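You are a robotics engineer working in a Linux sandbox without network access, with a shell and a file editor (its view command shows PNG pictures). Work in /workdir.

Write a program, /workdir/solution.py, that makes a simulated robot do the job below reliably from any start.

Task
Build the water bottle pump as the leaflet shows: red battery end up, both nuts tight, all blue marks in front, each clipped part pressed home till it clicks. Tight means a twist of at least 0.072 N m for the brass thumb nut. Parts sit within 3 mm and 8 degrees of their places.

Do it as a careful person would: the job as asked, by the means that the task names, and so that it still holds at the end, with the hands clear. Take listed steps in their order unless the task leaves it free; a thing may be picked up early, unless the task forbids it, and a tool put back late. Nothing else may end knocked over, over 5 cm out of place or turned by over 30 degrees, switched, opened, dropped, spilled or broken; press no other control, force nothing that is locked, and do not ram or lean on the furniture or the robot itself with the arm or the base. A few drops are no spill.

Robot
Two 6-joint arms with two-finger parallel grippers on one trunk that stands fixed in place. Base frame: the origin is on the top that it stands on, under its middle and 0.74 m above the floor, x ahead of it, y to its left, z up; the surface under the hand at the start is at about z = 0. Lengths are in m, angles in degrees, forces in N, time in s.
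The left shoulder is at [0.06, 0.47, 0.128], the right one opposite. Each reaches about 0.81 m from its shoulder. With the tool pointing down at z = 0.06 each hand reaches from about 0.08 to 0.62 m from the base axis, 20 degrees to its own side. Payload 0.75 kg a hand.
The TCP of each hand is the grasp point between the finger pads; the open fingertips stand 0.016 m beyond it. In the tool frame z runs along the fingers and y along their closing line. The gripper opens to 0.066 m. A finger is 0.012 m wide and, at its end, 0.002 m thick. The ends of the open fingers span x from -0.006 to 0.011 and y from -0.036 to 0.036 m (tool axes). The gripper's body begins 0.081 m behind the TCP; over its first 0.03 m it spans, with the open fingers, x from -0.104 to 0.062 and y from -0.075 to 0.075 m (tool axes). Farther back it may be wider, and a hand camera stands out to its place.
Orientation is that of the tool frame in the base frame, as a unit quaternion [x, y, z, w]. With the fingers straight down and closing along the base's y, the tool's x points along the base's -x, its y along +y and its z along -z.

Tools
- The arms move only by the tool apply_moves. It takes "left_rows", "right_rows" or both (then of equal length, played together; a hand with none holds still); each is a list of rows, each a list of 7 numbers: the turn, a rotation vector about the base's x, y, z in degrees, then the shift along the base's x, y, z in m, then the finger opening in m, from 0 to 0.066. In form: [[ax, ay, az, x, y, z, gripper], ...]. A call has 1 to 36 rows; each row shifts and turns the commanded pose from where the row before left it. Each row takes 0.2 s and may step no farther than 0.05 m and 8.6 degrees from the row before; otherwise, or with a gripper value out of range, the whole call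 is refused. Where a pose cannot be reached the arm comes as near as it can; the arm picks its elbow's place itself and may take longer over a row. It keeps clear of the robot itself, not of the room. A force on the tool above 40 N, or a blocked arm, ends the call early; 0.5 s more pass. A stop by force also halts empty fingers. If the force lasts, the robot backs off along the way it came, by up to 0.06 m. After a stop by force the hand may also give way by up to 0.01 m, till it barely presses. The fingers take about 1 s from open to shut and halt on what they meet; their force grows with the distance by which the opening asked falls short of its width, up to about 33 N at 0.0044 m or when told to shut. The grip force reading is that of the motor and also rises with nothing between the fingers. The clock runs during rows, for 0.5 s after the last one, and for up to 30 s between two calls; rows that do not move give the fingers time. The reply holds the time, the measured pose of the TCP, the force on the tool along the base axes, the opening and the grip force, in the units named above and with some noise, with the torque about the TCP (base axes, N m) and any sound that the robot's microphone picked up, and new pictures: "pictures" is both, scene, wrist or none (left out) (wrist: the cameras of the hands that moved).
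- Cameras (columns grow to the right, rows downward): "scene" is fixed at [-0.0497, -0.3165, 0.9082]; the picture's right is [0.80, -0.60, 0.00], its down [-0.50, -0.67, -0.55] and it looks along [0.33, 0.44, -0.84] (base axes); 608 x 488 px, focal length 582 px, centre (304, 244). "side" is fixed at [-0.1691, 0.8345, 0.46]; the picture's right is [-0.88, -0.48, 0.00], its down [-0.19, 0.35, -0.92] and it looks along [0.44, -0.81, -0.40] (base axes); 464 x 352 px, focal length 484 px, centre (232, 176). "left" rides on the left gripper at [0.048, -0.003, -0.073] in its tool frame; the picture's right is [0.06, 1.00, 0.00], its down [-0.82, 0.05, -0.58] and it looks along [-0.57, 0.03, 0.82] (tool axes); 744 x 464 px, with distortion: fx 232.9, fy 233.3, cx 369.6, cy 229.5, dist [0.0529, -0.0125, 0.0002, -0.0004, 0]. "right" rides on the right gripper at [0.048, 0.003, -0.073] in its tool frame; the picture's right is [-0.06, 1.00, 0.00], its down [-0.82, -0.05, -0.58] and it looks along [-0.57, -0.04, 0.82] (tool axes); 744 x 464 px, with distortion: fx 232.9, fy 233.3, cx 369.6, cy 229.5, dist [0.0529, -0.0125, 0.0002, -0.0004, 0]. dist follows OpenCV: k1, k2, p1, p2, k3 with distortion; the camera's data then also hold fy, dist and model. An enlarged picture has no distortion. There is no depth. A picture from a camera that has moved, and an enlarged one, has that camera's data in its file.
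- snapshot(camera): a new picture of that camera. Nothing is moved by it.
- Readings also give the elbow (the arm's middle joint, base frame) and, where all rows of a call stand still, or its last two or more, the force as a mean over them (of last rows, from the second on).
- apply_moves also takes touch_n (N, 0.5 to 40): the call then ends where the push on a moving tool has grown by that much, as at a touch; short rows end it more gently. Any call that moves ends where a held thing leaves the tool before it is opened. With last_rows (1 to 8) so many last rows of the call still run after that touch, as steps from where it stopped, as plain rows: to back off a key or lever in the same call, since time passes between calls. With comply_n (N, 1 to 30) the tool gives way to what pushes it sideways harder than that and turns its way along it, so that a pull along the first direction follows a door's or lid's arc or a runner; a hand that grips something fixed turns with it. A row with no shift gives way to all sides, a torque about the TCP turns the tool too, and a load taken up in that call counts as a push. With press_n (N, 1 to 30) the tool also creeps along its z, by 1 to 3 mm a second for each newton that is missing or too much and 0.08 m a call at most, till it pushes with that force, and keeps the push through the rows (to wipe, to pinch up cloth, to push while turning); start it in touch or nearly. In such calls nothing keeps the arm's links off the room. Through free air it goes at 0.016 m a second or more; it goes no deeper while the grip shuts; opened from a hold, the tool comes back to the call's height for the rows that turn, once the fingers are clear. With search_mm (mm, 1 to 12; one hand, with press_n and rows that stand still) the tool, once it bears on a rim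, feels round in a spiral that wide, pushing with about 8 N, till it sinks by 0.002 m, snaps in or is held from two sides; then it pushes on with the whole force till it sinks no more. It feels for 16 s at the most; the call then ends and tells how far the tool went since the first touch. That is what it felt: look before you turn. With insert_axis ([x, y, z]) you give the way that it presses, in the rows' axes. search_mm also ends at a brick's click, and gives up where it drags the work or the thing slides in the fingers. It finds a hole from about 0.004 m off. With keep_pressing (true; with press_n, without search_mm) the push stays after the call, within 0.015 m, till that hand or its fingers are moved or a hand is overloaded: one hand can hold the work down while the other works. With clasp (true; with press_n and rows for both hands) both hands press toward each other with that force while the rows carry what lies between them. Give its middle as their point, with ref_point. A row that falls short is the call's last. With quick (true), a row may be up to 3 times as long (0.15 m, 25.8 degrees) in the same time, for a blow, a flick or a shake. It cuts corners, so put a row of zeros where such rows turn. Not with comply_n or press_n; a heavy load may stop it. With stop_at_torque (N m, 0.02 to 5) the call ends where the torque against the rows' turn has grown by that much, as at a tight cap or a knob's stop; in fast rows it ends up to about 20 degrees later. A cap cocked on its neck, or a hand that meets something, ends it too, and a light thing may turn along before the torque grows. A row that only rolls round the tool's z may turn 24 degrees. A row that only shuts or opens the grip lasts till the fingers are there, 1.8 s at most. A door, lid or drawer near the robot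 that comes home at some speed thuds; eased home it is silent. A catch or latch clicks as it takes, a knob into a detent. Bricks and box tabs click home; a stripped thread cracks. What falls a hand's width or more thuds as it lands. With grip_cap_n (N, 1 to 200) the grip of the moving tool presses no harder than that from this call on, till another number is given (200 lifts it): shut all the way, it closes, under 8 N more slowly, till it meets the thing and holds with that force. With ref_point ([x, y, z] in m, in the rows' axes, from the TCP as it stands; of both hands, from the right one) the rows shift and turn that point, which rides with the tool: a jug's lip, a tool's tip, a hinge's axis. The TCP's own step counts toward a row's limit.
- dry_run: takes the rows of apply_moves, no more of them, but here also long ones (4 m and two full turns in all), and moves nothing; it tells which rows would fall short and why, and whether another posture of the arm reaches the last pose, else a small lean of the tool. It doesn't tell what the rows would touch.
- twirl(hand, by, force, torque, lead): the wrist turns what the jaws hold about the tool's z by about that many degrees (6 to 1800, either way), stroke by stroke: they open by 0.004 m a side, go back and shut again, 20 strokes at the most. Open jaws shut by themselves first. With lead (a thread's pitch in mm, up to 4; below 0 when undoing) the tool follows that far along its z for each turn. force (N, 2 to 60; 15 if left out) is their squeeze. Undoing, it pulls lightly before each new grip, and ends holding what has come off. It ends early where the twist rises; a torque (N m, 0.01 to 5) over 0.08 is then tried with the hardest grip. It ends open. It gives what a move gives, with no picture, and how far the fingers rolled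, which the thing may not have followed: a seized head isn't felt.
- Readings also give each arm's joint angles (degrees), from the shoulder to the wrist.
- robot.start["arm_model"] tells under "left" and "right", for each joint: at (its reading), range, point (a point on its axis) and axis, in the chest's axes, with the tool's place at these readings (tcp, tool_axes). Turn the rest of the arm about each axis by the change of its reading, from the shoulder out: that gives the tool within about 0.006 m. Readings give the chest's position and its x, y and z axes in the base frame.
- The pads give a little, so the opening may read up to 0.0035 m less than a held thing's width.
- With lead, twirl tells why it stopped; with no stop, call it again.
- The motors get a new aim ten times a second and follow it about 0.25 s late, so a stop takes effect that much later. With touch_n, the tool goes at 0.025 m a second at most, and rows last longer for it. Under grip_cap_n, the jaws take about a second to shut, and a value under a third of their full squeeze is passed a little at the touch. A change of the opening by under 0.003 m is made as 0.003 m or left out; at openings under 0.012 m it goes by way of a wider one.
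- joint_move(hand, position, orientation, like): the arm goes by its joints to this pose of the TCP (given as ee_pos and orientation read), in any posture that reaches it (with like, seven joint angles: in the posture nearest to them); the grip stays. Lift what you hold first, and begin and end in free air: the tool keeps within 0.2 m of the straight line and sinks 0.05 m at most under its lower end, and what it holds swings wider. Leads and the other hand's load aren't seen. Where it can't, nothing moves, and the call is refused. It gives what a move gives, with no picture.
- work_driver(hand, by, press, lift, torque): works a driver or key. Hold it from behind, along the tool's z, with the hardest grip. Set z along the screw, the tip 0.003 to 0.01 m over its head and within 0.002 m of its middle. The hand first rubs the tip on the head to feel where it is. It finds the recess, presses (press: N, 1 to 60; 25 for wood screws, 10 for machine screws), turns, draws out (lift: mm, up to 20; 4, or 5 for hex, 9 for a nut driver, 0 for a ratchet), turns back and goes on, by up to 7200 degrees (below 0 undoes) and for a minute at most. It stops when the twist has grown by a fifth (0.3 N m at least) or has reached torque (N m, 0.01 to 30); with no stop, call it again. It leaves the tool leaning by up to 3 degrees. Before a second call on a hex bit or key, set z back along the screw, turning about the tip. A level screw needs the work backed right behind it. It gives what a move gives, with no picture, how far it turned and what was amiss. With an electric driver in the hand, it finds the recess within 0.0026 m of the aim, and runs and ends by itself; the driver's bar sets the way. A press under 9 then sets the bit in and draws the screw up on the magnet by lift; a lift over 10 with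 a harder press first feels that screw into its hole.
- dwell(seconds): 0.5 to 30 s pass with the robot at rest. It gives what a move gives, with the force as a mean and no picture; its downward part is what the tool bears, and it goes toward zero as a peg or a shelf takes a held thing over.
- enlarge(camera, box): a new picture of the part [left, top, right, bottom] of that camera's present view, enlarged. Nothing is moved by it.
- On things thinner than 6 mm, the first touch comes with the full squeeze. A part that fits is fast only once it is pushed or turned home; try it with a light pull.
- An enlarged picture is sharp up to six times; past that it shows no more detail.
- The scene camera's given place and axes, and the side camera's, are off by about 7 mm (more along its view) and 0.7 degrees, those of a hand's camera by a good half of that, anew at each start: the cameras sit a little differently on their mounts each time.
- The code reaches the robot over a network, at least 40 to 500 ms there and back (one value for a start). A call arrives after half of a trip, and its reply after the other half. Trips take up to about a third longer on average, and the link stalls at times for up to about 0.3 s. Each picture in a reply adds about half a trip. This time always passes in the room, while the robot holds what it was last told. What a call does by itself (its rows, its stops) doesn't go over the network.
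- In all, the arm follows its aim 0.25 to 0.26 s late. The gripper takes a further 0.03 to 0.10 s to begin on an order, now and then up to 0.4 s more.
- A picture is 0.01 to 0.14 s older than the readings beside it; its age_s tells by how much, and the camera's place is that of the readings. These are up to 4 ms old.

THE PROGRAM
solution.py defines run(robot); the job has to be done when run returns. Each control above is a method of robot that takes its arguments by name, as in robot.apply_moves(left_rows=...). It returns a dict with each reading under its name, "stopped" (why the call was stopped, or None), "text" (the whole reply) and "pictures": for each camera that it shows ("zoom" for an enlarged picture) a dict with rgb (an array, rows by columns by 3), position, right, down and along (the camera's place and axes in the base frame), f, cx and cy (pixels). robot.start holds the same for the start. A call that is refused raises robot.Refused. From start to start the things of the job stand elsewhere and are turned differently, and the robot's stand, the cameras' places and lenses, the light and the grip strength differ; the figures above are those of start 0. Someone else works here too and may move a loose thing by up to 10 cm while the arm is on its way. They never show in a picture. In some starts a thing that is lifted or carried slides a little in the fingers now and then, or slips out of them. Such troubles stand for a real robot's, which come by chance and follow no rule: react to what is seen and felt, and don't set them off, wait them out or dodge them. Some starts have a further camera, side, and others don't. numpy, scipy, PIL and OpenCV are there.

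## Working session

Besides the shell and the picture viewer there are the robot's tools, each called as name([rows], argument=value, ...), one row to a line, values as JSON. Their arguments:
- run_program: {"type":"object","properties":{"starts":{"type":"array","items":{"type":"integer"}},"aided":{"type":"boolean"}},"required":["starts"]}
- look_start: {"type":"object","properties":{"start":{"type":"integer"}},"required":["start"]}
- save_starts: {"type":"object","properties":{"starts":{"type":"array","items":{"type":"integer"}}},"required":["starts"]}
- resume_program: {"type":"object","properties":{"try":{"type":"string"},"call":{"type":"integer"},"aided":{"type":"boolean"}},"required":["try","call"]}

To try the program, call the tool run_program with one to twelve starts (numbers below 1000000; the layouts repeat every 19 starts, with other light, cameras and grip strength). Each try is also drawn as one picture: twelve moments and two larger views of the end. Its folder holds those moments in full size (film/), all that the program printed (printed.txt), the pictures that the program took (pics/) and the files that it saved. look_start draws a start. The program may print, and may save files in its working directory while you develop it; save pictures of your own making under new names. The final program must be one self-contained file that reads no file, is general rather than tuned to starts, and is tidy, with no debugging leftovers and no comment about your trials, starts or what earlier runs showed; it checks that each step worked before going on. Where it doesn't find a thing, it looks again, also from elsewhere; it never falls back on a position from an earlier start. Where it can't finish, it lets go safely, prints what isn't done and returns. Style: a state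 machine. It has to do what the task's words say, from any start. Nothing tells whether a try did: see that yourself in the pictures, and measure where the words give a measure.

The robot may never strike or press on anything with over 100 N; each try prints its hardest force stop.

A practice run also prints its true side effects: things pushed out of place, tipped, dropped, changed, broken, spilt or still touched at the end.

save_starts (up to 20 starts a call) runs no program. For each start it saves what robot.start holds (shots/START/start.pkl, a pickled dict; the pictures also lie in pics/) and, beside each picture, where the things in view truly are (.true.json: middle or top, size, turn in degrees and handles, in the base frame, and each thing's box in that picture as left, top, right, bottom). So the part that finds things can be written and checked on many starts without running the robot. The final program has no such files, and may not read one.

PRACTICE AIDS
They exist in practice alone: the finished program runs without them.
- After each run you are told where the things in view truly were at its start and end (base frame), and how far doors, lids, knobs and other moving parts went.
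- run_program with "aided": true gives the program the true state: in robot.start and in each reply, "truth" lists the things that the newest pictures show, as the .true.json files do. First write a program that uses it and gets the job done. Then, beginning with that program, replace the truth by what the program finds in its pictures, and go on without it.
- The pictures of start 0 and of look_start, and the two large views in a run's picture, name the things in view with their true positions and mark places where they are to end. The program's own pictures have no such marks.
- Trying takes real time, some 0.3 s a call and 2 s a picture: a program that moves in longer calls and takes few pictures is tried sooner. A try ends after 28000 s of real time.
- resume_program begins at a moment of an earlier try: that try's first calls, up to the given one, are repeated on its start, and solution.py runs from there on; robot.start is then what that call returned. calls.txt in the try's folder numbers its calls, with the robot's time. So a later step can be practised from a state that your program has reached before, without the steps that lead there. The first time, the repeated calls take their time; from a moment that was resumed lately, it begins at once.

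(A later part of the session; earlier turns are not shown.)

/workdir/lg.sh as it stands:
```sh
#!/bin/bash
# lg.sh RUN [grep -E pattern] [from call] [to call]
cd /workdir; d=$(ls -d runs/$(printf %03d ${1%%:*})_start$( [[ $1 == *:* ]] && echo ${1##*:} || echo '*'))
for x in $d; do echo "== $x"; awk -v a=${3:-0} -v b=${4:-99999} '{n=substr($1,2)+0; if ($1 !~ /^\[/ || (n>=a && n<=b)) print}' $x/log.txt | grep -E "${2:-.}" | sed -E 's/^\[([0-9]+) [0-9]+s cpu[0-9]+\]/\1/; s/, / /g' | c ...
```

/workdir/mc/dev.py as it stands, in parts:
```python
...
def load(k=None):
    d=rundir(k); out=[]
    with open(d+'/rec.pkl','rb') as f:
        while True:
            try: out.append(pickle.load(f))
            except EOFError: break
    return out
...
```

```bash
cd /workdir && cat src/f_cell.py; sed -n 88,157p src/a_geom.py
```

```text
# ---------------------------------------------------------------------------
# The work cell: what is in the way, and how the hands get about and look
# ---------------------------------------------------------------------------

FLOORS = [lofted((-9, -900, 900, -900, 900), (-300, -900, 900, -900, 900)),
          lofted((0, -155, 115, -310, 310), (-99, -155, 115, -310, 310))]
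# The leaflet and the bins beside the board, with room to spare.
CLUTTER = [lofted((-9, 168, 400, -340, 160), (270, 316, 400, -340, 160)),
           lofted((-9, 122, 400, 187, 600), (80, 122, 400, 187, 600)),
           lofted((-9, -170, 400, 362, 600), (48, -170, 400, 362, 600))]
UNSEEN = lofted((-9, -400, 400, -600, 600), (150, -400, 400, -600, 600))
TRUNK = [lofted((0, -60, 60, -60, 60), (900, -160, 60, -160, 160)),
         *(lofted((0, -100, 135, y - 85, y + 85), (100, -100, 120, y - 70, y + 70)) for y in (-470, 470))]
FOREARM_RADIUS = 0.05
GAZE = unit(np.array([0, -0.5, 1]))


def attitudes(*tilts):
    """Tool poses that lean from straight down by each tilt, every way and with every roll."""
    return np.array([turn(EZ, way) @ turn(EX, tilt) @ turn(EZ, roll - way) @ pose(DOWN)
                     for tilt in tilts for way in range(0, 360 if tilt else 1, 30) for roll in range(0, 360, 20)])


STEEP, SHALLOW = attitudes(0, 15, 30, 45), attitudes(40, 55, 70)


class Obstacles:
    CELL = 0.016

    def __init__(self, points, zones):
        cells, self.cell_of = np.unique(np.round(points / self.CELL), axis=0, return_inverse=True)
        self.points, self.cells, self.zones = points, cells * self.CELL, zones

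    def gap_to(self, thing, points, T, enough):
        """How far a thing at the pose T, with its own points, is from the obstacles; `enough` at the most."""
        R, p = T[:3, :3], T[:3, 3]
        gap = min(enough, self.zones.distance(apply(T, points)).min())
        if gap > -3 * MM:
            near = thing.distance((self.cells - p) @ R) < gap + 0.87 * self.CELL
            if near.any():
                gap = min(gap, thing.distance((self.points[near[self.cell_of.ravel()]] - p) @ R).min())
        return gap

    def hand_gap(self, T, opening, enough=0.02):
        hand = hand_hulls(round(opening / MM))
        return self.gap_to(hand, hand.points, T, enough)

    def body_gap(self, body, enough=0.02):
        return self.gap_to(body.shape, body.shape.hull[::3], body.T, enough)

    def forearm_gap(self, arm, q):
        forearm = arm.forearm(q)
        return min(self.zones.distance(forearm).min(), norm(self.cells - forearm[:, None]).min()) - FOREARM_RADIUS

    def arm_gap(self, arm, q, enough=0.02):
        """The same for an arm at the readings q, with what it holds."""
        T = arm.calibration.tool(q)
        gap = self.hand_gap(T, max(arm.opening, arm.width), min(self.forearm_gap(arm, q), enough))
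        return self.body_gap(Body(arm.part.shape, T @ arm.hold), gap) if arm.part else gap


class Cell:
    """The arms, the board with the pump's base (its pose is `frame`) and the parts.

    `doubted` are the places at which a close look did not show the present part."""

    def __init__(self, robot):
        self.robot = robot
        self.arms = [Arm(robot, "left"), Arm(robot, "right")]
        self.parts = [Part(KINDS[name].shape, None, name, shift(0, y * MM, z * MM)) for name, y, z in STEPS]
        self.fixtures, self.frame, self.zones, self.doubted = [], None, None, []

    def lay_out(self, frame):
        self.frame = frame
        self.fixtures = [Body(shape, frame) for shape in (BOARD, BASE, *HOLDERS)]
        self.fence([*CLUTTER, UNSEEN])

    def fence(self, zones, slack=0.0):
        """Keep the hands off table, board and trunk and, but for a slack, out of some zones of the board's frame."""
        zones = [zone + slack * np.sign(zone.mean(0) - zone) * [1, 1, 0] for zone in zones]
        self.zones = Hulls(*(apply(self.frame, zone) for zone in (*FLOORS, *zones)), *TRUNK)

    @property
    def base(self):
        return self.fixtures[1]

    def other(self, arm):
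        return self.arms[arm is self.arms[0]]

    def bodies(self, without=()):
        """The fixtures and those parts whose places are known and that no hand holds."""
        held = [arm.part for arm in self.arms]
        return self.fixtures + [part for part in self.parts if part.T is not None and part not in (*held, *without)]

    def obstacles(self, without=(), arm=None):
        """What the hands have to keep off; for a given arm that includes the other one."""
        points = [apply(body.T, body.shape.hull) for body in self.bodies(without)[1:]]
        if arm:
            other = self.other(arm)
            points.append(apply(other.T, other.hand.shape.points))
            points += [ball(point, FOREARM_RADIUS) for point in other.forearm(other.q)]
            if other.part and other.part not in without:
                points.append(apply(other.T @ other.hold, other.part.shape.hull))
        return Obstacles(np.vstack(points), self.zones)

    def route(self, arm, q, obstacles, flare):
        """Joint readings that lead clear of everything to q, by as low a way as there is, or None.

        The room that is kept grows away from both ends, by `flare` for each radian."""
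        def leg_is_clear(a, b):
            length = np.abs(b - a) @ [0.6, 0.6, 0.45, 0.25, 0.25, 0.12]
            for t in sorted(spaced(length, 0.02), key=lambda t: abs(t - 0.5)):
                here = a + t * (b - a)
                needed = min(0.018, *(gap - 1.5 * MM + flare * np.abs(here - end).max() for end, gap in ends))
                if obstacles.arm_gap(arm, here, needed) < needed:
                    return False
            return True

        def raised(end):
            T, above = arm.calibration.tool(end), [(0.0, end)]
            inward = unit((arm.chain.shoulder - T[:3, 3]) * [1, 1, 0])
            for height, pull in itertools.product((0.03, 0.06, 0.1, 0.15, 0.22), (0, 0.6, -0.4)):
                over, room = arm.joints(shift(*(height * (EZ + pull * inward))) @ T)
                if room > 2 * DEG:
                    above.append((height * (1 + abs(pull)), over))
            waist_out = np.eye(6)[0] * np.sign(arm.chain.shoulder[1]) * 12 * DEG
            above += [(cost + 0.12, over + waist_out) for cost, over in above[:5:4]]
            return above

        ends = [(end, obstacles.arm_gap(arm, end, 0.3 * flare + 3 * MM)) for end in (arm.q, q)]
        pairs = sorted(itertools.product(raised(arm.q), raised(q)), key=lambda pair: pair[0][0] + pair[1][0])
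        checked, ends_only, by_home = {}, [], [self.home(arm)]
        for between, ((_, a), (_, b)) in itertools.product((ends_only, by_home), pairs):
            for leg in ((arm.q, a), (b, q), *itertools.pairwise([a, *between, b])):
                key = tuple(map(id, leg))
                if key not in checked:
                    checked[key] = leg_is_clear(*leg)
                if not checked[key]:
                    break
            else:
                return [a, *between, b, q]
        return None

    def travel(self, arm, goals, must=True):
        """Take the arm to the first of some joint readings that it can get to; tell whether it got to one."""
        obstacles = self.obstacles(arm=arm)
        for flare, q in itertools.product((0.03, 0.012), itertools.islice(goals, 6)):
            if path := self.route(arm, q, obstacles, flare):
                arm.follow(path)
                return True
        if must:
            raise Trouble(f"the {arm.name} arm has no clear way")
        return False

    def home(self, arm):
        return arm.joints(pose(DOWN, (0.29, arm.chain.shoulder[1], 0.25)))[0]

    def park(self, arm):
        if not arm.part and np.abs(arm.q - self.home(arm)).max() > 8 * DEG:
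            self.travel(arm, [self.home(arm)])

    def viewpoints(self, arm, target, distance, leans):
        """Tool poses and joint readings at which the hand's camera sees the target past the fingers."""
        poses = leans.copy()
        poses[:, :3, 3] = target - leans[:, :3, :3] @ apply(arm.calibration.mount, distance * GAZE)
        q, room = arm.joints(poses)
        return poses[room > 4 * DEG], q[room > 4 * DEG]

    def calibrate(self, arm, count=12):
        """Learn the arm's errors from views of the base, each chosen to tell as much as possible."""
        calibration, known = arm.calibration, self.frame @ shift(z=0.045)
        target, tried, misses = apply(self.frame, 0.06 * EZ), [], 0
        floor, greys = apply(self.frame, level_grid((-0.14, 0.1), (-0.16, 0.16), 0.01)), []
        obstacles = self.obstacles(arm=arm)
        for attempt in range(2 * count):
            unsure = len(calibration.sightings) < 3
            choices = np.vstack([self.viewpoints(arm, target, distance, STEEP[(attempt + k) % 5::5])[1]
                                 for k, distance in enumerate((0.32, 0.36) if unsure else (0.23, 0.28, 0.35))])
            merits = [np.linalg.slogdet(calibration.doubt(q, known[:3, 3]))[1] - 0.8 * np.abs(q - arm.q).max()
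                      - sum(5 * (np.abs(q - old).max() < 0.5) for old in tried) for q in choices]
            self.travel(arm, (q for q in choices[np.argsort(merits)[::-1]] if obstacles.arm_gap(arm, q) > 0.015))
            tried.append(arm.q)
            doubt = calibration.doubt(arm.q, known[:3, 3]) + spread_of(0.7 + 0.5 * misses, 2 + 6 * misses)
            reach, seen = 1.8 * np.sqrt(np.trace(doubt[3:, 3:])), known
            for reach in [reach, 0.012] if reach > 0.015 else [reach]:
                frame = seen @ inv(known) @ self.frame
                view = arm.view(ball(apply(frame, 0.06 * EZ), 0.068 + reach))
                fit = fit_bodies([view], [Body(body.shape, frame) for body in self.fixtures], seen, doubt, reach,
                                 tries=8 if reach > 0.01 else 2, guesses=40 if reach > 0.01 else 4)
                seen, doubt = fit.T, spread_of(2, 8)
            trace("calibrate", arm.name, reach / MM, fit.score, twist_between(known, fit.T) / UNITS)
            misses = min(misses + 1, 4) if fit.score < 0.5 else 0
            if not misses:
                calibration.add(arm.q, inv(view.T) @ fit.T, known, fit.spread)
                greys.extend(view.colours(floor[view.shows(floor)]))
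                if len(calibration.sightings) >= count and norm(fit.T[:3, 3] - known[:3, 3]) < 2 * MM:
                    arm.grey = np.median(greys, axis=0)
                    return
        raise Trouble(f"the {arm.name} arm could not be calibrated")
    return np.arctan2(norm(np.cross(a, b)), np.dot(a, b))


def ball(middle, radius):
    """Points on a sphere."""
    return middle + radius * unit(np.array([way for way in itertools.product((-1.0, 0.0, 1.0), repeat=3) if any(way)]))


def level_grid(xs, ys, step):
    return np.array([(x, y, 0) for y in np.arange(*ys, step) for x in np.arange(*xs, step)])


class Chain:
    """Kinematics of one arm: waist, shoulder, elbow and a three-axis wrist."""

    JOINTS = [0, 1, 3, 4, 5, 6]

    def __init__(self, model, chest):
        at = np.array(model["at"])[self.JOINTS] * DEG
        points = np.array(model["point"])[self.JOINTS] + chest
        axes = np.array(model["axis"])[self.JOINTS]
        self.shoulder, elbow, wrist = points[1], points[2], points[4]
        tcp = np.array(model["tcp"]) + chest
        self.upper, self.fore, self.hand = norm(elbow - self.shoulder), norm(wrist - elbow), norm(tcp - wrist)
        self.signs = np.sign([axes[0, 2], 1, 1, axes[3] @ (wrist - elbow), 1, axes[5] @ (tcp - wrist)])
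        self.limits = np.sort(np.array(model["range"])[self.JOINTS] * DEG * self.signs[:, None], axis=1)
        rise = elbow - self.shoulder
        self.crook = np.arctan2(rise @ np.cross(axes[1], EZ), rise[2]) - at[1]

    def to_reading(self, q):
        return np.insert(q * self.signs / DEG, 2, 0.0).tolist()

    def links(self, q):
        """The tool's pose, and a point on and the direction of each joint's axis."""
        R1 = rot(EZ * q[0])
        R3 = R1 @ rot(EY * (q[1] + q[2]))
        R4 = R3 @ rot(EZ * q[3])
        R6 = R4 @ rot(EY * q[4]) @ rot(EZ * q[5])
        elbow = self.shoulder + self.upper * (R1 @ rot(EY * (q[1] + self.crook)))[:, 2]
        wrist = elbow + self.fore * R3[:, 2]
        points = np.array([self.shoulder, self.shoulder, elbow, wrist, wrist, wrist])
        axes = np.array([EZ, R1[:, 1], R1[:, 1], R3[:, 2], R4[:, 1], R6[:, 2]])
        return pose(R6, wrist + self.hand * R6[:, 2]), points, axes

    def forward(self, q):
        return self.links(q)[0]

    def jacobian(self, q):
        T, points, axes = self.links(q)
        return np.vstack([axes.T, np.cross(axes, T[:3, 3] - points).T])

    def inverse(self, T):
        """Joint angles for one tool pose or many; out of reach, the arm is stretched."""
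        R = T[..., :3, :3]
        w = T[..., :3, 3] - self.hand * R[..., 2] - self.shoulder
        reach = norm(w)
        q0 = np.arctan2(w[..., 1], w[..., 0])
        cosine = (reach ** 2 - self.upper ** 2 - self.fore ** 2) / (2 * self.upper * self.fore)
        bend = np.arccos(np.clip(cosine, -1, 1))
        lean = (np.arccos(w[..., 2] / reach)
                - np.arctan2(self.fore * np.sin(bend), self.upper + self.fore * np.cos(bend)))
        forearm = Rotation.from_euler("ZY", np.stack([q0, lean + bend], -1).reshape(-1, 2)).as_matrix()
        W = np.swapaxes(forearm.reshape(R.shape), -1, -2) @ R
        return np.stack([q0, lean - self.crook, bend + self.crook, np.arctan2(W[..., 1, 2], W[..., 0, 2]),
                         np.arccos(np.clip(W[..., 2, 2], -1, 1)), np.arctan2(W[..., 2, 1], -W[..., 2, 0])], -1)

    def room(self, q):
        """How far (rad) the joints are from their limits and from a stretched elbow or wrist."""
        room = np.minimum(q - self.limits[:, 0], self.limits[:, 1] - q).min(-1)
        return np.minimum(room, np.minimum(q[..., 2] - self.crook, q[..., 4]) - 10 * DEG)
```

```bash
cd /workdir && cat devhead.py | head -80; sed -n 156,163p runs/051_start139/calls.txt | cut -c1-300; cat dev.py | head -60
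```

```text
# ---- development only ----
import pickle as _pk, time as _tm, sys as _sys
cv2.setNumThreads(1)
_LOG = open('log.txt', 'w', buffering=1)
_NOW = [0, 0]
UNITS = np.array([DEG] * 3 + [MM] * 3)
def log(*a):
    print(f'[{_NOW[0]} {_NOW[1]:.0f}s cpu{_tm.process_time():.0f}]', *[np.round(x, 2).tolist() if isinstance(x, np.ndarray) else round(float(x), 3) if isinstance(x, (float, np.floating)) else x for x in a], file=_LOG)
trace = log
class Rec:
    def __init__(s, robot):
        s._r = robot; s.start = robot.start; s.Refused = robot.Refused
        s._f = open('rec.pkl', 'wb'); s.n = 0; s.spent = {}; s.truth = {}
        s._put('start', {}, robot.start)
    def _put(s, name, kw, r):
        s.last = r
        if "left_ee_pos" in r: s.full = r
        r = dict(r)
        _NOW[:] = s.n, r.get('time_s', _NOW[1])
        r['pictures'] = {c: dict(p, rgb=None) for c, p in r.get('pictures', {}).items()}
        _pk.dump((name, kw, r), s._f); s._f.flush()
    def __getattr__(s, name):
        f = getattr(s._r, name)
        def call(**kw):
            t = _tm.time()
            r = f(**kw)
            s.n += 1
            c = s.spent.setdefault(name, [0, 0]); c[0] += 1; c[1] = round(c[1] + _tm.time() - t, 2)
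            s._put(name, kw, r)
            if r.get('stopped') or 'heard' in r or name not in ('apply_moves', 'enlarge') or len(kw) > 1 and name == 'apply_moves':
                log('   >', name, {k: v for k, v in kw.items() if 'rows' not in k and k not in ('position', 'like', 'orientation')}, r.get('stopped'), [l for l in r['text'].splitlines() if not l.startswith(('left_', 'right_', 'chest', 'time_s'))])
            return r
        return call
_VIEWS = open('views.pkl', 'wb')
def keep(views, *tag):
    _pk.dump(dict(tag=tag, call=_NOW[0], views=[dict(T=v.T, f=v.f, centre=v.centre, grey=v.grey, png=cv2.imencode('.png', v.rgb)[1], clear=cv2.imencode('.png', (v.clear * 255).astype(np.uint8))[1], tag=tag) for v in views]), _VIEWS); _VIEWS.flush()
_SKIP = ("force", "torque", 'robot', 'arms', 'parts', 'fixtures', 'zones', 'chain', 'calibration', 'part', 'reply', 'q', 'width', 'shape')
def checkpoint(c, name):
    own = lambda o: {k: v for k, v in vars(o).items() if k not in _SKIP and type(v).__module__ in ('builtins', 'numpy') and not callable(v)}
    _pk.dump(dict(reply={k: v for k, v in c.robot.full.items() if k not in ("pictures", "truth")}, cell=own(c), base=c.base.T if c.fixtures else None, parts=[own(p) for p in c.parts], arms=[(dict(own(a), grasp=a.grasp and vars(a.grasp)), own(a.calibration), vars(a.chain), a.part and c.parts.index(a.part)) for a in c.arms]), open(f'ck_{_NOW[0]}.pkl', 'wb'))
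    return ''
def restore(cls, robot, path):
    d = _pk.load(open(path, 'rb'))
    s0 = _pk.load(open('/workdir/shots/1/start.pkl', 'rb'))
    robot.start = {**s0, **robot.start, 'arm_model': s0['arm_model'], 'pictures': s0['pictures']}
    robot.n = _NOW[0] = int(path.split('_')[-1][:-4])
    c = cls(robot); vars(c).update(d['cell']); c.lay_out(c.frame); c.fence(CLUTTER)
    if d.get('base') is not None: c.base.T = d['base']
    for p, v in zip(c.parts, d['parts']): vars(p).update(v, seat=p.seat)
    for a, (v, w, ch, i) in zip(c.arms, d['arms']):
        vars(a).update(v); vars(a.calibration).update(w); vars(a.chain).update(ch); a.grasp = a.grasp and Grasp(**a.grasp); a.note(robot.start); a.part = None if i is None else c.parts[i]
    return c
def guarded(f):
    def g(robot):
        import traceback
        try: f(robot)
        except Exception as e:
            log(traceback.format_exc()); print('EXC', repr(e)[:150])
    return g
def describe(t):
    if t is None: return 'held'
    z = t.tool[:3, 2]; x = t.tool[:3, 0]
    return f"{t.arm.name[0]}({t.tool[0,3]*100:.0f},{t.tool[1,3]*100:.0f} t{angle(z,-EZ)/DEG:.0f}@{np.arctan2(z[1],z[0])/DEG:.0f} x@{np.arctan2(x[1],x[0])/DEG:.0f} p{angle(t.grasp.T[:3,2],-EZ)/DEG:.0f} c{t.grasp.cost} o{(t.opening-t.grasp.width)*500:.1f})"
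156 329.7 s enlarge
157 335.0 s apply_moves
158 337.5 s apply_moves
159 338.8 s dwell
160 340.0 s dwell
161 341.0 s joint_move
162 342.0 s apply_moves
163 343.2 s dwell
import pickle,glob,os,json,sys
import numpy as np, cv2
from PIL import Image
from lib import *
np.set_printoptions(precision=2,suppress=True,linewidth=200)
def rundir(k):
    if os.path.isdir(str(k)): return k
    if k in (None,'last'): return sorted(glob.glob('/workdir/runs/*'),key=os.path.getmtime)[-1]
    k=str(k)
    if ':' in k:
        a,b=k.split(':'); return sorted(glob.glob(f'/workdir/runs/{int(a):03d}_start{b}'))[0]
    return sorted(glob.glob(f'/workdir/runs/{int(k):03d}_*'))[0]
def load(k=None):
    d=rundir(k); out=[]
    with open(d+'/rec.pkl','rb') as f:
        while True:
            try: out.append(pickle.load(f))
            except EOFError: break
    return out
def chains(s=None):
    s=s or pickle.load(open('/workdir/shots/1/start.pkl','rb'))
    return {h:Chain(s['arm_model'][h],np.array(s['chest position'])) for h in ('left','right')}
def rd(r,h='left'): return pose(Rotation.from_quat(r[h+'_orientation']).as_matrix(),r[h+'_ee_pos'])
def loadp(k=None):
    """records with lazily loaded pictures: p['file']"""
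    d=rundir(k);R=load(k)
    import collections
    G=collections.defaultdict(dict)
    for f in glob.glob(d+'/pics/*.png'):
        n,c=os.path.basename(f)[:-4].split('_',1);G[int(n)][c]=f
    ns=iter(sorted(G))
    for n,kw,r in R:
        if r['pictures']:
            g=G[next(ns,None)]
            for c,p in r['pictures'].items(): p['file']=g.get(c)
    return R
def pic(p):
    return dict(p,rgb=np.array(Image.open(p['file']).convert('RGB')))
def draw(view,bodies,others=(),crop=True,size=460,col=(255,255,0),pad=25):
    E=visible_edges(view,bodies,others,most=3000)
    px=view.project(E[0]);px=px[view.shows(E[0])] if len(px) else px;H,W=view.clear.shape
    l,t,r,b=0,0,W,H
    if crop and len(px):
        l,r=int(max(0,px.real.min()-pad)),int(min(W,px.real.max()+pad));t,b=int(max(0,px.imag.min()-pad)),int(min(H,px.imag.max()+pad))
    s=size/max(r-l,b-t)
    im=(255*(view.rgb[t:b,l:r]/255.)**0.7).astype(np.uint8)
    im=cv2.resize(im,None,fx=s,fy=s,interpolation=cv2.INTER_CUBIC if s>1 else cv2.INTER_AREA)
    for p in px:
        x,y=int((p.real+.5-l)*s),int((p.imag+.5-t)*s)
        if 0<=x<im.shape[1] and 0<=y<im.shape[0]: im[y:y+1+(size>500),x:x+2]=col
    return im
def tile(ims,out,cols=4):
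    w=max(i.shape[1] for i in ims);rows=[ims[i:i+cols] for i in range(0,len(ims),cols)]
    hs=[max(i.shape[0] for i in r) for r in rows]
    W=np.zeros((sum(hs),w*min(cols,len(ims)),3),np.uint8);y=0
    for r,h in zip(rows,hs):
        for k,i in enumerate(r): W[y:y+i.shape[0],k*w:k*w+i.shape[1]]=i
        y+=h
    Image.fromarray(W).save(out)
def undist(p):
```

```bash
cd /workdir && cat src/g_find.py; W=170 ./lg.sh 51:142 "." 222 336 | grep -v "approach" | head -90
```

```text
# ---------------------------------------------------------------------------
# Finding loose parts
# ---------------------------------------------------------------------------

# The cues in the order of search, each with the size of its spots.
CUES = {"green": 0.04, "red": 0.015, "sky": 0.03, "brass": 0.014, "cream": 0.024, "dark": 0.056, None: 0.024}
WORK_AREA = Hulls(lofted((-9, -330, 185, -480, 375), (25, -330, 185, -480, 375)))
CLUTTER_POINTS = [Hulls(zone).points for zone in CLUTTER]
STANDS = [points[points[:, 2] < 0.12] for points in (Hulls(zone).points for zone in TRUNK)]


def floor_height(frame, point):
    """The height of the board or, beside it, of the table."""
    return frame[2, 3] - BOARD_TOP * (BOARD.distance(apply(inv(frame), [point]) * [1, 1, 0])[0] > 1 * MM)


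def floor_scale(view, frame):
    """Pixels per metre on the board in the middle of a view."""
    return view.f * view.ray(complex(*view.clear.shape[::-1]) / 2)[2] / (frame[2, 3] - view.eye[2])


def silhouette(view, bodies, margin):
    """A mask of the bodies, wider by so many pixels."""
    mask = np.zeros_like(view.clear)
    for body in bodies:
        for solid in body.shape.solids:
            corners = apply(solid.at, solid.rims[0]) if solid.rims.size else solid.box
            cv2.fillConvexPoly(mask, view.outline(apply(body.T, corners)), 1)
    return cv2.dilate(mask, np.ones((3 + 2 * int(margin),) * 2))


def unexplained(view, cue, frame, known):
    """How much each pixel of the work area shows of a paint or, without one, of edges, apart from the known bodies."""
    free, scale = np.zeros_like(view.clear), floor_scale(view, frame)
    cv2.fillConvexPoly(free, view.outline(apply(frame, WORK_AREA.points)), 1)
    for points in [apply(frame, zone) for zone in CLUTTER_POINTS] + STANDS:
        cv2.fillConvexPoly(free, view.outline(points), 0)
    free *= cv2.erode(view.clear, np.ones((7, 7))) * (1 - silhouette(view, known[1:], 1.5 * MM * scale))
    if cue:
        return free * likeness(log_colour(cv2.blur(view.rgb, (3, 3))) - view.grey, cue).astype(np.float32)
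    rims = apply(frame @ BOARD.solids[0].at, BOARD.solids[0].rims[0]).reshape(2, -1, 3)
    cv2.polylines(free, [view.outline(rim) for rim in rims], True, 0, 4 + int(1.5 * MM * scale))
    return cv2.dilate(free * (norm(view.levels[0]) > 0.6), np.ones((1 + int(1.2 * MM * scale),) * 2))


def clues(marks, size):
    """Strengths and pixels of the spots, about so many pixels wide, where the marks are densest."""
    density, found = cv2.GaussianBlur(marks[::2, ::2], (0, 0), 0.19 * size), []
    while len(found) < 5 and density.max() > 0.2:
        row, column = np.unravel_index(density.argmax(), density.shape)
        found.append((density.max(), 2 * complex(column, row)))
        cv2.circle(density, (int(column), int(row)), int(0.6 * size), 0, -1)
    return found


def explained_share(view, marks, pixel, body):
    """How much of the patch of marks at a pixel a body accounts for."""
    scale = view.scale(body.middle)
    labels = cv2.connectedComponents(np.uint8(cv2.GaussianBlur(marks, (0, 0), 4 * MM * scale) > 0.17))[1]
    patch = marks * (labels == labels[int(pixel.imag), int(pixel.real)])
    return (patch * silhouette(view, [body], 2 * MM * scale)).sum() / (patch.sum() + 1)


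def placings(kind, frame, view, ray):
    """Scores and poses of ways in which the kind could lie with its telling paint on the ray."""
    shape = kind.shape
    anchors = [shape.points[shape.paints == kind.cue].mean(0)] if kind.cue else [
        part.mean(0) for part in np.array_split(shape.points, int(1 + shape.radius / 0.02))]
    reach = 4 * MM + (0.45 if kind.cue in (None, "dark") else 0.25) * shape.radius
    for tilt in kind.tilts:
        yaws = 1 if kind.round and tilt % 180 == 0 else int(np.clip(shape.radius / 0.0012, 12, 36))
        for yaw in np.arange(yaws) * 360 / yaws:
            edges = None
            for anchor in anchors:
                T = turn(EZ, yaw) @ turn(EY, tilt) @ shift(*-anchor)
                height, place = -apply(T, shape.hull)[:, 2].min(), frame[:3, 3]
                for _ in range(2):
                    place = view.eye + ray * (floor_height(frame, place) + height - view.eye[2]) / ray[2]
                T = shift(*place) @ T
                if edges is None:
                    edges, origin = visible_edges(view, [Body(shape, T)], most=80, border=300), T[:3, 3]
                if edges.shape[1] > 8:
                    for score, move in best_shifts(view, edges[0] + T[:3, 3] - origin, edges[1], reach):
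                        yield score * edges.shape[1] ** 0.2, shift(*(move - ray * move[2] / ray[2])) @ T


def fit_part(views, shape, T, spread, reach, others, **options):
    """Fit a part about its middle; the score tells how well both its edges and its paints match."""
    middle = shift(*shape.middle)
    fit = fit_bodies(views, [Body(shape, T)], T @ middle, spread, reach, others, **options)
    fit.T = fit.T @ inv(middle)
    fit.score *= paint_match(views, Body(shape, fit.T), others) ** 0.7
    return fit


def ranged(views, shape, T, ray):
    """T moved along a ray to where the views agree with it best."""
    steps, scores = np.arange(-0.022, 0.012, 0.001), 0
    for view in views:
        points, tangents = visible_edges(view, [Body(shape, T)], most=110, border=300)
        if len(points):
            edges = view.blurred(0.5 * MM * view.scale(T[:3, 3]))
            scores += response(edges, *view.trace(points + steps[:, None, None] * ray, tangents)).mean(1)
    return shift(*steps[np.argmax(scores - 2 * np.abs(steps))] * ray) @ T


def merit(fit):
    """A fit's worth beside fits of other shapes or poses: the more edges it explains, the better."""
    return fit.score * (fit.count / fit.views) ** 0.25


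def recognise(views, kind, frame, known, ray):
    """The best fit of the kind to what the first view shows along the ray; the other views have to agree."""
    shape, view = kind.shape, views[0]
    starts = sorted(placings(kind, frame, view, ray), key=lambda start: -start[0])[:16]
    starts.sort(key=lambda start: -start[0] * (0.2 + paint_match([view], Body(shape, start[1]))))
    best = Fit(None, 0.0, 0, None)
    for _, T in starts[:6]:
        middle = apply(T, shape.middle)
        seconds = [other for other in views[1:] if other.shows(ball(middle, 0.4 * shape.radius)).all()][:2]
        near = [body for body in known[1:]
                if any(in_line(body, other.eye, middle, shape.radius) for other in (view, *seconds))]
        fit = fit_part([view], shape, T, spread_of(7, [6, 6, 4]), 0.15 * shape.radius, near, tries=2, guesses=12)
        if seconds and fit.score > 0.6 * best.score + 0.1:
            T = ranged(seconds, shape, fit.T, unit(middle - view.eye))
            fit = fit_part([view, *seconds], shape, T, spread_of(10, 6), 0, near)
        best = max(best, fit, key=merit)
    return best


def settled(views, shape, fit, others):
    """The fit again, but level, if the part as good as lies or stands level."""
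    up = fit.T[2, :3]
    level = unit(up * (np.abs(up) > 0.12))
    if shape is SPOUT or angle(up, level) < 1e-3:
        return fit
    T = shift(*apply(fit.T, shape.middle)) @ pose(fit.T[:3, :3] @ swing(level, up)) @ shift(*-shape.middle)
    again = fit_part(views, shape, T, spread_of([0.02, 0.02, 2], 1), 0, others)
    return again if again.score > 0.93 * fit.score else fit


def in_line(body, eye, target, radius):
    """Whether a body may hide some of a ball round the target."""
    ray = unit(target - eye)
    along = np.clip((body.middle - eye) @ ray, 0, norm(target - eye))
    return norm(body.middle - eye - along * ray) < body.shape.radius + radius


TILES = [(x, y, 0) for y, way in ((0.26, 1), (0, -1), (-0.26, 1)) for x in (-0.19, -0.04, 0.11)[::way]]
SLANTS = [EZ, *(rot(EZ * way * DEG) @ unit(np.array([-0.5, 0, 1])) for way in (0, 120, 240))]


class Scout(Cell):
    """A cell that can find its parts."""

    def nearest_arm(self, target):
        return min(self.arms, key=lambda arm: norm(target - arm.chain.shoulder))

    def look(self, arm, target, radius, distance, cost, leans=STEEP):
        """A view of a ball round the target; `cost` rates the camera's attitudes and its directions from the target."""
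        self.park(self.other(arm))
        obstacles = self.obstacles(arm=arm)
        for farther in (0, 0.04, 0.1):
            poses, q = self.viewpoints(arm, target, distance + farther, leans)
            costs = cost(poses[:, :3, :3], unit((poses @ arm.calibration.mount)[:, :3, 3] - target))
            q = q[np.argsort(costs + 0.15 * np.abs(q - arm.q).max(1))[:150]]
            if self.travel(arm, (goal for goal in q if obstacles.arm_gap(arm, goal) > 0.012), must=farther == 0.1):
                return arm.view(ball(target, radius))

    def overlook(self, target, slant=EZ):
        """A wide view of the table round the target."""
        return self.look(self.nearest_arm(target), target, 0.105, 0.38,
                         lambda R, ways: 2 * norm(ways - slant) - 0.7 * np.abs(R[:, 1, 1]))

    def is_doubted(self, place):
        return any(norm(place - old) < 0.02 for old in self.doubted)

    def identify(self, views, choosy=True):
        """Give the missing parts the poses that best explain spots in the views; if `choosy`, not at doubted places."""
        keep(views, "identify", [(p.name, p.T) for p in self.parts], self.frame)
        for cue, size in CUES.items():
            tried = []
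            while len(tried) < 12 and (missing := {part.name: part for part in self.missing() if part.kind.cue == cue}):
                known = self.bodies()
                marks = {view: unexplained(view, cue, self.frame, known) for view in views}
                spots = [(strength * view.centrality(pixel), view, pixel) for view in views
                         for strength, pixel in clues(marks[view], size * floor_scale(view, self.frame))
                         if not any(view is old and abs(pixel - old_pixel) < 25 for old, old_pixel in tried)]
                if not spots:
                    break
                _, view, pixel = max(spots, key=lambda spot: spot[0])
                tried.append((view, pixel))
                ordered, rated = sorted(views, key=lambda other: other is not view), []
                for part in missing.values():
                    fit = recognise(ordered, part.kind, self.frame, known, view.ray(pixel))
                    body = Body(part.shape, fit.T)
                    if fit.score > 0.2 and not (choosy and fit.score < 0.55 and self.is_doubted(body.middle)):
                        share = explained_share(view, marks[view], pixel, body)
                        trace("identify", part.name, fit.score, fit.views, share, fit.T[:3, 3] / MM)
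                        fit.score *= 0.6 + 0.4 * share if cue or share > 0.1 else 0
                        rated.append((merit(fit) * (1 + share), fit, part))
                if rated:
                    _, fit, part = max(rated, key=lambda rating: rating[0])
                    if fit.score > 0.32:
                        trace("identified", part.name)
                        part.T, part.mark_seen = fit.T, False

    def missing(self):
        return [part for part in self.parts if part.T is None]

    def survey(self):
        self.identify([self.overlook(apply(self.frame, tile)) for tile in TILES])
        self.fence(CLUTTER)

    def search(self, part, focus):
        """Look for a missing part, from the focus outward and then again from other sides."""
        tiles = sorted(apply(self.frame, TILES), key=lambda tile: norm(tile - focus))
        for slant in SLANTS:
            for target in [focus * [1, 1, 0], *tiles]:
                self.identify([self.overlook(target, slant)], choosy=slant is SLANTS[0])
                if part.T is not None:
                    return
        raise Trouble(f"the {part.name} is nowhere to be seen")

    def screens(self, arm, without):
        """What may hide things from an arm's camera."""
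        return [self.other(arm).hand, *(body for body in self.bodies()[1:] if body not in without)]

    def close_ups(self, arm, body, target, radius, steep=True):
        """Two views, from well apart, of a ball round the target, with as little as may be hiding the body."""
        leans, slope = (STEEP, 0.83) if steep else (SHALLOW, 0.45)
        screens = [other for other in self.screens(arm, [body])
                   if norm(other.middle - body.middle) < other.shape.radius + 0.1]
        points = apply(body.T, body.shape.hull[::len(body.shape.hull) // 9])
        views = []

        def cost(R, ways):
            eyes, spots = np.repeat(target + 0.25 * ways, len(points), axis=0), np.tile(points, (len(ways), 1))
            hidden = np.zeros(len(spots), bool)
            for screen in screens:
                hidden |= screen.hides(spots, eyes)
            return (3 * hidden.reshape(len(ways), -1).mean(1) + 1.5 * np.abs(ways[:, 2] - slope)
                    + sum(2.2 * np.maximum(0.83 - norm(np.cross(ways, unit(view.eye - target))), 0) for view in views))

        for _ in range(2):
            views.append(self.look(arm, target, radius, 0.11 + 1.6 * radius, cost, leans))
        return views

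    def inspect(self, part):
        """Measure a loose part's pose closely, anew if it is off the pictures' middle; seek it if it is gone."""
        others = self.bodies([part])
        for _ in range(3):
            middle, arm = part.middle, self.nearest_arm(part.middle)
            views = self.close_ups(arm, part, middle, part.shape.radius + 0.012)
            fits = [fit_part(views, part.shape, part.T, spread_of(10, 4), 6 * MM, others[1:], guesses=12),
                    *(recognise(views[::way], part.kind, self.frame, others, unit(middle - views[::way][0].eye))
                      for way in (1, -1))]
            fit = settled(views, part.shape, max(fits, key=lambda fit: merit(fit) * fit.views ** 0.25), others[1:])
            trace("inspect", part.name, fit.score, np.array([f.score for f in fits]), (apply(fit.T, part.shape.middle) - middle) / MM, fit.T[2, :3])
            keep(views, "inspect", part.name, fit.T)
            if fit.score < (0.28 if self.is_doubted(middle) else 0.4):
                part.T, self.doubted = None, [*self.doubted, middle]
                self.search(part, middle)
                raise Trouble(f"the {part.name} was not where it was expected")
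            part.T = fit.T
            if fit.views == 2 and norm(part.middle - middle) < 0.015:
                break
        if part.name == "shell":
            self.find_mark(arm, part, views)

    def find_mark(self, arm, part, views):
        """The shell looks the same four ways round but for its blue mark, which may be out of sight."""
        sides, part.mark_seen = [side for side in (part.T, part.T @ turn(EZ, 180)) if side[2, 0] < 0.5], False
        for aside, side in itertools.product((0, 40, -40), sides):
            outward = -side[:3, 0]
            face = part.middle + SHELL.high[0] * outward
            view = max(views, key=lambda view: unit(view.eye - face) @ outward)
            if aside or unit(view.eye - face) @ outward < 0.3:
                slant = unit(rot(EZ * aside * DEG) @ outward + EZ)
                view = self.look(arm, face, 0.07, 0.25, lambda R, ways: 2 * norm(ways - slant))
            for T in (side, side @ SHELL_TURNS[1]):
                blue = likeness(view.colours(apply(T, SHELL_MARK)), "blue").mean()
                trace("mark", blue, unit(view.eye - face) @ outward)
                keep([view], "mark", part.name, T)
                if blue > 0.3:
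                    part.T, part.mark_seen = T, True
                    return
            if len(sides) == 1:
                return
== runs/051_start142
222   press 20 [0.18 0.04 0.96] [2.1 -1.2 18.4] 
223    > apply_moves {} None ["left joints allow a turn about the tool's z of: [320.0 -30.0]" 'heard: snap']
223   press 25 [0.28 0.23 -0.04] [-0.7 0.8 20.4] snap
224 STATE going_on head 
224 STATE locating motor 
228 inspect motor 0.645 [0.66 0.68 0.67] [-0.03 0.02 0.59] [-1.0 -0.0 0.0]
228 STATE taking motor 
228 plan motor 2.753 l(36,14 t0@-140 x@-139 p90 c0.0 o7.0) l(22,13 t0@70 x@160 p90 c0.0 o7.0) l(21,14 t45@-20 x@-20 p45 c0.0 o7.0) l(34,6 t45@-91 x@89 p45 c0.0 o3.0)
231 last look motor 0.461 161 [-0.19 0.22 -0.03 -0.13 -0.1 -0.17]
236 gripped 22.4 24.0 31.5
238 hold motor [1.0 0.9 0.83] 0.679 117 [0.07 0.93 0.21 -0.48 0.03 0.62] 22.4
238 STATE carrying motor 
238 plan motor 2.727 held l(22,13 t1@-14 x@160 p89 c0 o7.0) l(21,14 t45@-20 x@-20 p45 c0.0 o7.0) l(34,6 t45@-91 x@89 p45 c0.0 o3.0)
239    > apply_moves {} stopped in row 13 (left hand): the held thing left the tool; the commanded pose is now the measured one ["left joints allow a turn about the tool'
239 TROUBLE stopped in row 13 (left hand): the held thing left the tool; the commanded pose is now the measured one
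239 STATE recovering motor 
240    > dwell {'seconds': 0.5} None []
241    > dwell {'seconds': 1.2} None []
241 STATE locating motor 
242    > joint_move {'hand': 'left'} None []
244 identify motor 0.559 1 0.999 [242.76 129.64 20.83]
244 identified motor
248 inspect motor 0.735 [0.74 0.75 0.75] [0.13 -0.53 -1.27] [-1.0 -0.0 0.0]
248 STATE taking motor 
248 plan motor 2.291 l(21,14 t45@-19 x@-19 p45 c0.0 o7.0) l(34,6 t45@-91 x@89 p45 c0.0 o3.0)
251 last look motor 0.553 165 [0.11 0.34 -0.02 -0.09 0.34 -0.47]
256 gripped 22.4 24.0 31.1
258 hold motor [1.0 0.89 0.84] 0.695 107 [-0.06 -0.75 0.03 -0.75 0.12 -0.14] 22.4
258 STATE carrying motor 
258 plan motor 1.315 held l(34,6 t43@-91 x@89 p43 c0 o3.0)
259    > apply_moves {} stopped in row 22 (left hand): the held thing left the tool; the commanded pose is now the measured one ["left joints allow a turn about the tool'
259 TROUBLE stopped in row 22 (left hand): the held thing left the tool; the commanded pose is now the measured one
259 STATE recovering motor 
260    > dwell {'seconds': 0.5} None []
261    > dwell {'seconds': 1.2} None []
261 STATE checking motor 
262    > joint_move {'hand': 'left'} None []
267 pump 0.649 1065 [-0.03 -0.03 0.03 0.63 -0.35 0.46] [0.0 0.0 -0.72 -0.83 0.66 -0.36]
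267 RESULT motor 0.128 [-0.15 -1.57 -0.03 1.14 -1.83 1.39]
272 pump 0.708 1117 [0.02 0.01 -0.28 0.24 0.09 -0.36] [0.0 0.0 -0.69 -0.2 0.3 0.46]
272 RESULT motor 0.148 [0.29 -1.0 0.01 1.11 -2.82 4.19]
272 STATE locating motor 
274 identify motor 0.601 1 0.697 [314.31 86.49 44.58]
274 identified motor
278 inspect motor 0.291 [0.29 0.17 0.18] [-4.75 3.1 4.52] [0.45 0.1 -0.89]
280 identify motor 0.273 1 0.678 [313.42 -55.22 8.47]
282 identify motor 0.275 1 0.458 [326.56 -51.65 8.48]
293 identify motor 0.238 1 0.427 [90.68 386.9 0.75]
293 identify motor 0.249 1 0.436 [55.36 414.0 17.19]
300 identify motor 0.213 1 0.379 [41.84 -372.49 10.99]
300 identify motor 0.232 1 0.37 [39.2 -371.88 12.62]
303 identify motor 0.387 1 0.897 [307.97 86.57 52.76]
303 identified motor
303 TROUBLE the motor was not where it was expected
303 STATE recovering motor 
304    > dwell {'seconds': 0.5} None []
305    > dwell {'seconds': 0.5} None []
305 STATE locating motor 
309 inspect motor 0.24 [0.24 0.23 0.19] [-1.72 -1.99 5.0] [0.55 0.1 -0.83]
311 identify motor 0.333 1 0.578 [313.95 -54.6 6.29]
313 identify motor 0.244 1 0.487 [325.56 -52.28 7.44]
330 identify motor 0.24 1 0.36 [38.55 -371.4 13.57]
333 identify motor 0.372 1 0.888 [326.54 87.63 19.4]
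333 identified motor
333 TROUBLE the motor was not where it was expected
333 STATE recovering motor 
334    > dwell {'seconds': 0.5} None []
335    > dwell {'seconds': 0.5} None []
335 STATE locating motor 
```

```bash
cd /workdir && W=150 ./lg.sh 51:142 "inspect|TROUBLE|plan|identified|RESULT|hold|last|gripped" 336 700 | head -70; sed -n 60,120p dev.py; cat sh2.py
```

```text
== runs/051_start142
339 inspect motor 0.226 [0.19 0.23 0.19] [-0.64 1.6 2.31] [-1.0 0.0 0.0]
363 identified motor
363 TROUBLE the motor was not where it was expected
369 inspect motor 0.268 [0.27 0.23 0.19] [-2.04 -2.0 6.08] [0.53 0.09 -0.85]
393 identified motor
393 TROUBLE the motor was not where it was expected
399 inspect motor 0.221 [0.14 0.23 0.17] [-1.28 1.66 2.72] [-1.0 0.0 0.0]
423 identified motor
423 TROUBLE the motor was not where it was expected
429 inspect motor 0.221 [0.14 0.22 0.19] [-1.19 1.56 3.88] [-1.0 0.0 -0.0]
453 identified motor
453 TROUBLE the motor was not where it was expected
459 inspect motor 0.187 [0.17 0.23 0.19] [-7.66 -4.37 -1.82] [-1.0 -0.0 -0.0]
485 identified motor
485 TROUBLE the motor was not where it was expected
491 inspect motor 0.212 [0.16 0.17 0.21] [0.61 -11.68 -7.44] [-1.0 0.0 0.08]
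518 identified motor
518 TROUBLE the motor was not where it was expected
524 inspect motor 0.249 [0.25 0.2 0.18] [-0.56 -2.25 1.41] [0.34 0.21 -0.92]
548 identified motor
548 TROUBLE the motor was not where it was expected
554 inspect motor 0.225 [0.13 0.23 0.18] [-0.66 0.92 2.06] [-1.0 0.0 0.0]
578 identified motor
578 TROUBLE the motor was not where it was expected
584 inspect motor 0.191 [0.16 0.22 0.19] [-5.68 -3.37 1.09] [-1.0 -0.0 -0.07]
612 identified motor
612 TROUBLE the motor was not where it was expected
618 inspect motor 0.224 [0.16 0.22 0.16] [0.89 5.82 -6.22] [-1.0 -0.01 0.08]
642 identified motor
642 TROUBLE the motor was not where it was expected
648 inspect motor 0.232 [0.15 0.24 0.2] [-0.75 1.17 2.5] [-1.0 0.0 0.0]
672 identified motor
672 TROUBLE the motor was not where it was expected
678 inspect motor 0.308 [0.31 0.22 0.2] [-1.44 -1.57 4.57] [0.56 0.03 -0.83]
678 plan motor 3.673 l(29,9 t36@-8 x@-11 p110 c0.0 o4.5) l(24,1 t20@-80 x@100 p110 c0.0 o7.0) r(24,0 t45@100 x@-80 p45 c0.0 o7.0) r(34,5 t45@89 x@89 p
681 last look motor 0.301 202 [0.0 0.03 0.0 1.79 0.8 0.29]
686 gripped 22.4 24.0 30.9
688 hold motor [1.0 1.03 1.62] 0.621 157 [0.5 -0.06 0.32 -4.66 0.28 4.87] 22.4
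688 plan motor 3.144 held l(23,2 t20@-79 x@100 p110 c0 o7.0) r(24,0 t45@100 x@-80 p45 c0.0 o7.0) r(34,5 t45@89 x@89 p45 c0.0 o3.0)
691 hold motor [1.0 1.08 0.87] 0.56 155 [0.02 0.07 0.02 0.05 -0.01 -0.13] 22.4
def undist(p):
    p=pic(p) if p.get('rgb') is None else p
    if 'dist' not in p: return p
    K=np.array([[p['f'],0,p['cx']-.5],[0,p['fy'],p['cy']-.5],[0,0,1]]);K2=K.copy();K2[1,1]=p['f']
    return dict(p,rgb=cv2.undistort(p['rgb'],K,p['dist'],None,K2))
U6=np.array([DEG]*3+[MM]*3)
def trueframe(s): return shift(.345,.035 if int(s)%19 in(4,6,9,12,17,18) else .085,.009)
def ortho(v,T,a,b,ra,rb,res,grid=10,gam=.55):
    """plane through T's origin spanned by axes a (right), b (up); mm"""
    x,y=np.meshgrid(np.arange(*ra,res),np.arange(rb[1],rb[0],-res))
    im=sample(v.rgb,v.project(apply(T,(x[...,None]*a+y[...,None]*b)*MM)));im=(255*(im/255.)**gam).astype(np.uint8);o=im.copy()
    for u in range(-(-ra[0]//grid)*grid,ra[1],grid):
        c=int((u-ra[0])/res);cv2.line(o,(c,0),(c,len(o)),(255,255,0));cv2.putText(im,str(u),(c-10,12),0,.38,(0,255,255))
    for u in range(-(-rb[0]//grid)*grid,rb[1],grid):
        c=int((rb[1]-u)/res);cv2.line(o,(0,c),(o.shape[1],c),(255,255,0));cv2.putText(im,str(u),(0,c-2),0,.38,(0,255,255))
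    return cv2.addWeighted(im,.8,o,.2,0)
import lib
lib.trace=lambda *a:None;lib.UNITS=UNITS=U6;lib.keep=lambda *a:None
def kept(k=None):
    out=[]
    with open(rundir(k)+'/views.pkl','rb') as f:
        while True:
            try: out.append(pickle.load(f))
            except (EOFError,pickle.UnpicklingError): break
    return out
def asview(d):
    c=d['centre']+.5+.5j;v=View(dict(rgb=cv2.imdecode(d['png'],1),f=d['f'],cx=c.real,cy=c.imag),d['T'])
    v.clear=cv2.imdecode(d['clear'],0).astype(np.float32)/255;v.levels[0]*=v.clear[...,None];v.tag=d['tag'];v.grey=d.get('grey',0);return v
def describe(t):
    if t is None: return 'held'
    z = t.tool[:3, 2]; x = t.tool[:3, 0]
    return f"{t.arm.name[0]}({t.tool[0,3]*100:.0f},{t.tool[1,3]*100:.0f} t{angle(z,-EZ)/DEG:.0f}@{np.arctan2(z[1],z[0])/DEG:.0f} x@{np.arctan2(x[1],x[0])/DEG:.0f} p{angle(t.grasp.T[:3,2],-EZ)/DEG:.0f} c{t.grasp.cost} o{(t.opening-t.grasp.width)*500:.1f})"
lib.describe=describe
class Fake:
    Refused=ValueError
def offline(r,n=None,cls=None):
    d=rundir(r);fs=sorted(glob.glob(d+'/ck_*.pkl'),key=lambda f:int(f.split('_')[-1][:-4]));f=fs[-1] if n is None else f'{d}/ck_{n}.pkl'
    n=int(f.split('_')[-1][:-4]);R=load(r);ro=Fake();D=pickle.load(open(f,'rb'))
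    ro.start=D.get('reply') or R[n][2];src=open('/workdir/devhead.py').read();g=dict(vars(lib),_pk=pickle,_NOW=[0,0]);exec(src[src.index('def restore'):src.index('def guarded')],g)
    return g['restore'](cls or lib.Scout,ro,f)
def truecell(s,cls=None,seed=None):
    from tru import things
    ro=Fake();ro.start=pickle.load(open('/workdir/shots/1/start.pkl','rb'));c=(cls or lib.Job)(ro);c.lay_out(trueframe(s));c.fence(CLUTTER)
    N={'board':'circuit'}
    for t in things(s):
        n=t['name'].split()[-1];n=N.get(n,n) if 'parts' not in t['name'] else ''
        p=next((p for p in c.parts if p.name==n and p.T is None),None)
        if p:
            tl=t.get('tilt',0);tl=tl if tl>60 else 0
            p.T=shift(*t['centre'])@turn(EZ,t['yaw']+90)@turn(EY,-tl*(-1 if n=='motor' and 'FLIP' not in os.environ else 1))@shift(*-p.shape.middle)
            if n=='spout':
                Ts=[p.T@shift(*p.shape.middle)@turn(EZ,a)@shift(*-p.shape.middle) for a in range(-25,26)]
                g=[c.zones.distance(apply(T,p.shape.hull)).min() for T in Ts];p.T=shift(z=max(0,-max(g)))@Ts[np.argmax(g)] if tl else p.T
            if 5<t.get('tilt',0)<60: p.T[2,3]=.009
    for a in c.arms:
        if seed is not None: a.calibration.adopt(np.random.default_rng([seed,s,len(a.name)]).normal(size=18)*a.calibration.DOUBT*np.r_[np.ones(6)*.8,np.ones(6)*.4,np.zeros(6)])
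        a.q=c.home(a)
    return c
from dev import *
# sh2.py RUN:start@call,call[/tag] ...
ims=[]
for a in sys.argv[1:]:
    r,rest=a.split('@');calls,_,tags=rest.partition('/');calls=[int(x) for x in calls.split(',')]
    for d in kept(r):
        t=d['tag']
        if d['call'] in calls and t[0]!='identify' and (not tags or t[0] in tags):
            for v in d['views']:
                im=draw(asview(v),[Body(BASE if t[0]=='pump' else KINDS[t[1]].shape,t[2])],crop=False,size=540)[:,85:-85].copy()
                cv2.putText(im,f"{r} {d['call']} {t[0]}",(4,14),0,.5,(0,255,255));ims.append(im)
tile(ims,'v/a.png',4)
```

```bash
cd /workdir && export OMP_NUM_THREADS=1 OPENBLAS_NUM_THREADS=1 && python3 - <<'E'
from dev import *
for k,idx in (('51:139',(157,158,162)),('51:135',(222,))):
    R=load(k)
    for i in idx:
        n,kw,r=R[i]
        print(k,i,n,len(kw.get('left_rows',[])), np.round(r['left_ee_pos'],3), r['left_joint angles'], np.round(r['right_ee_pos'],3))
        print([l for l in r['text'].splitlines() if not l.startswith(('left_','right_','chest','time_s'))])
print(R[0][2]['arm_model']['left']['range'])
E
```

```text
51:139 157 apply_moves 0 [0.27 0.46 0.25] [2.1, -28.4, 0.0, 112.2, 1.8, 95.8, 2.6] [ 0.28 -0.48  0.25]
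["right joints allow a turn about the tool's z of: [180.0, -170.0]"]
51:139 158 apply_moves 9 [0.15 0.39 0.11] [-11.5, -69.0, 0.0, 160.7, 29.4, 79.2, -14.2] [ 0.27 -0.48  0.25]
["left hand out of reach, approached as far as the arm can: row 7 (row 7: the arm would meet the robot's body; short by 0.007 m and 1.0 degrees)", "left joints allow a turn about the tool's z of: [60.0, -20.0]"]
51:139 162 apply_moves 3 [0.15 0.39 0.11] [-11.0, -69.6, 0.0, 160.8, 29.4, 79.1, -13.8] [ 0.27 -0.48  0.25]
["left hand out of reach, approached as far as the arm can: row 1 (row 1: the arm would meet the robot's body; short by 0.01 m and 1.0 degrees)", "left joints allow a turn about the tool's z of: [0.0, -20.0]"]
51:135 222 apply_moves 3 [0.23 0.42 0.03] [46.8, -18.6, 0.0, 158.3, -37.5, 48.8, 27.9] [ 0.3  -0.47  0.25]
["left hand out of reach, approached as far as the arm can: row 2 (row 2: the arm would meet the robot's body; short by 0.003 m and 0.0 degrees)", "left joints allow a turn about the tool's z of: [10.0, 0.0]"]
[[-175.0, 175.0], [-104.0, 70.0], [0.0, 0.0], [2.0, 178.0], [-175.0, 175.0], [-105.0, 126.0], [-175.0, 175.0]]
```

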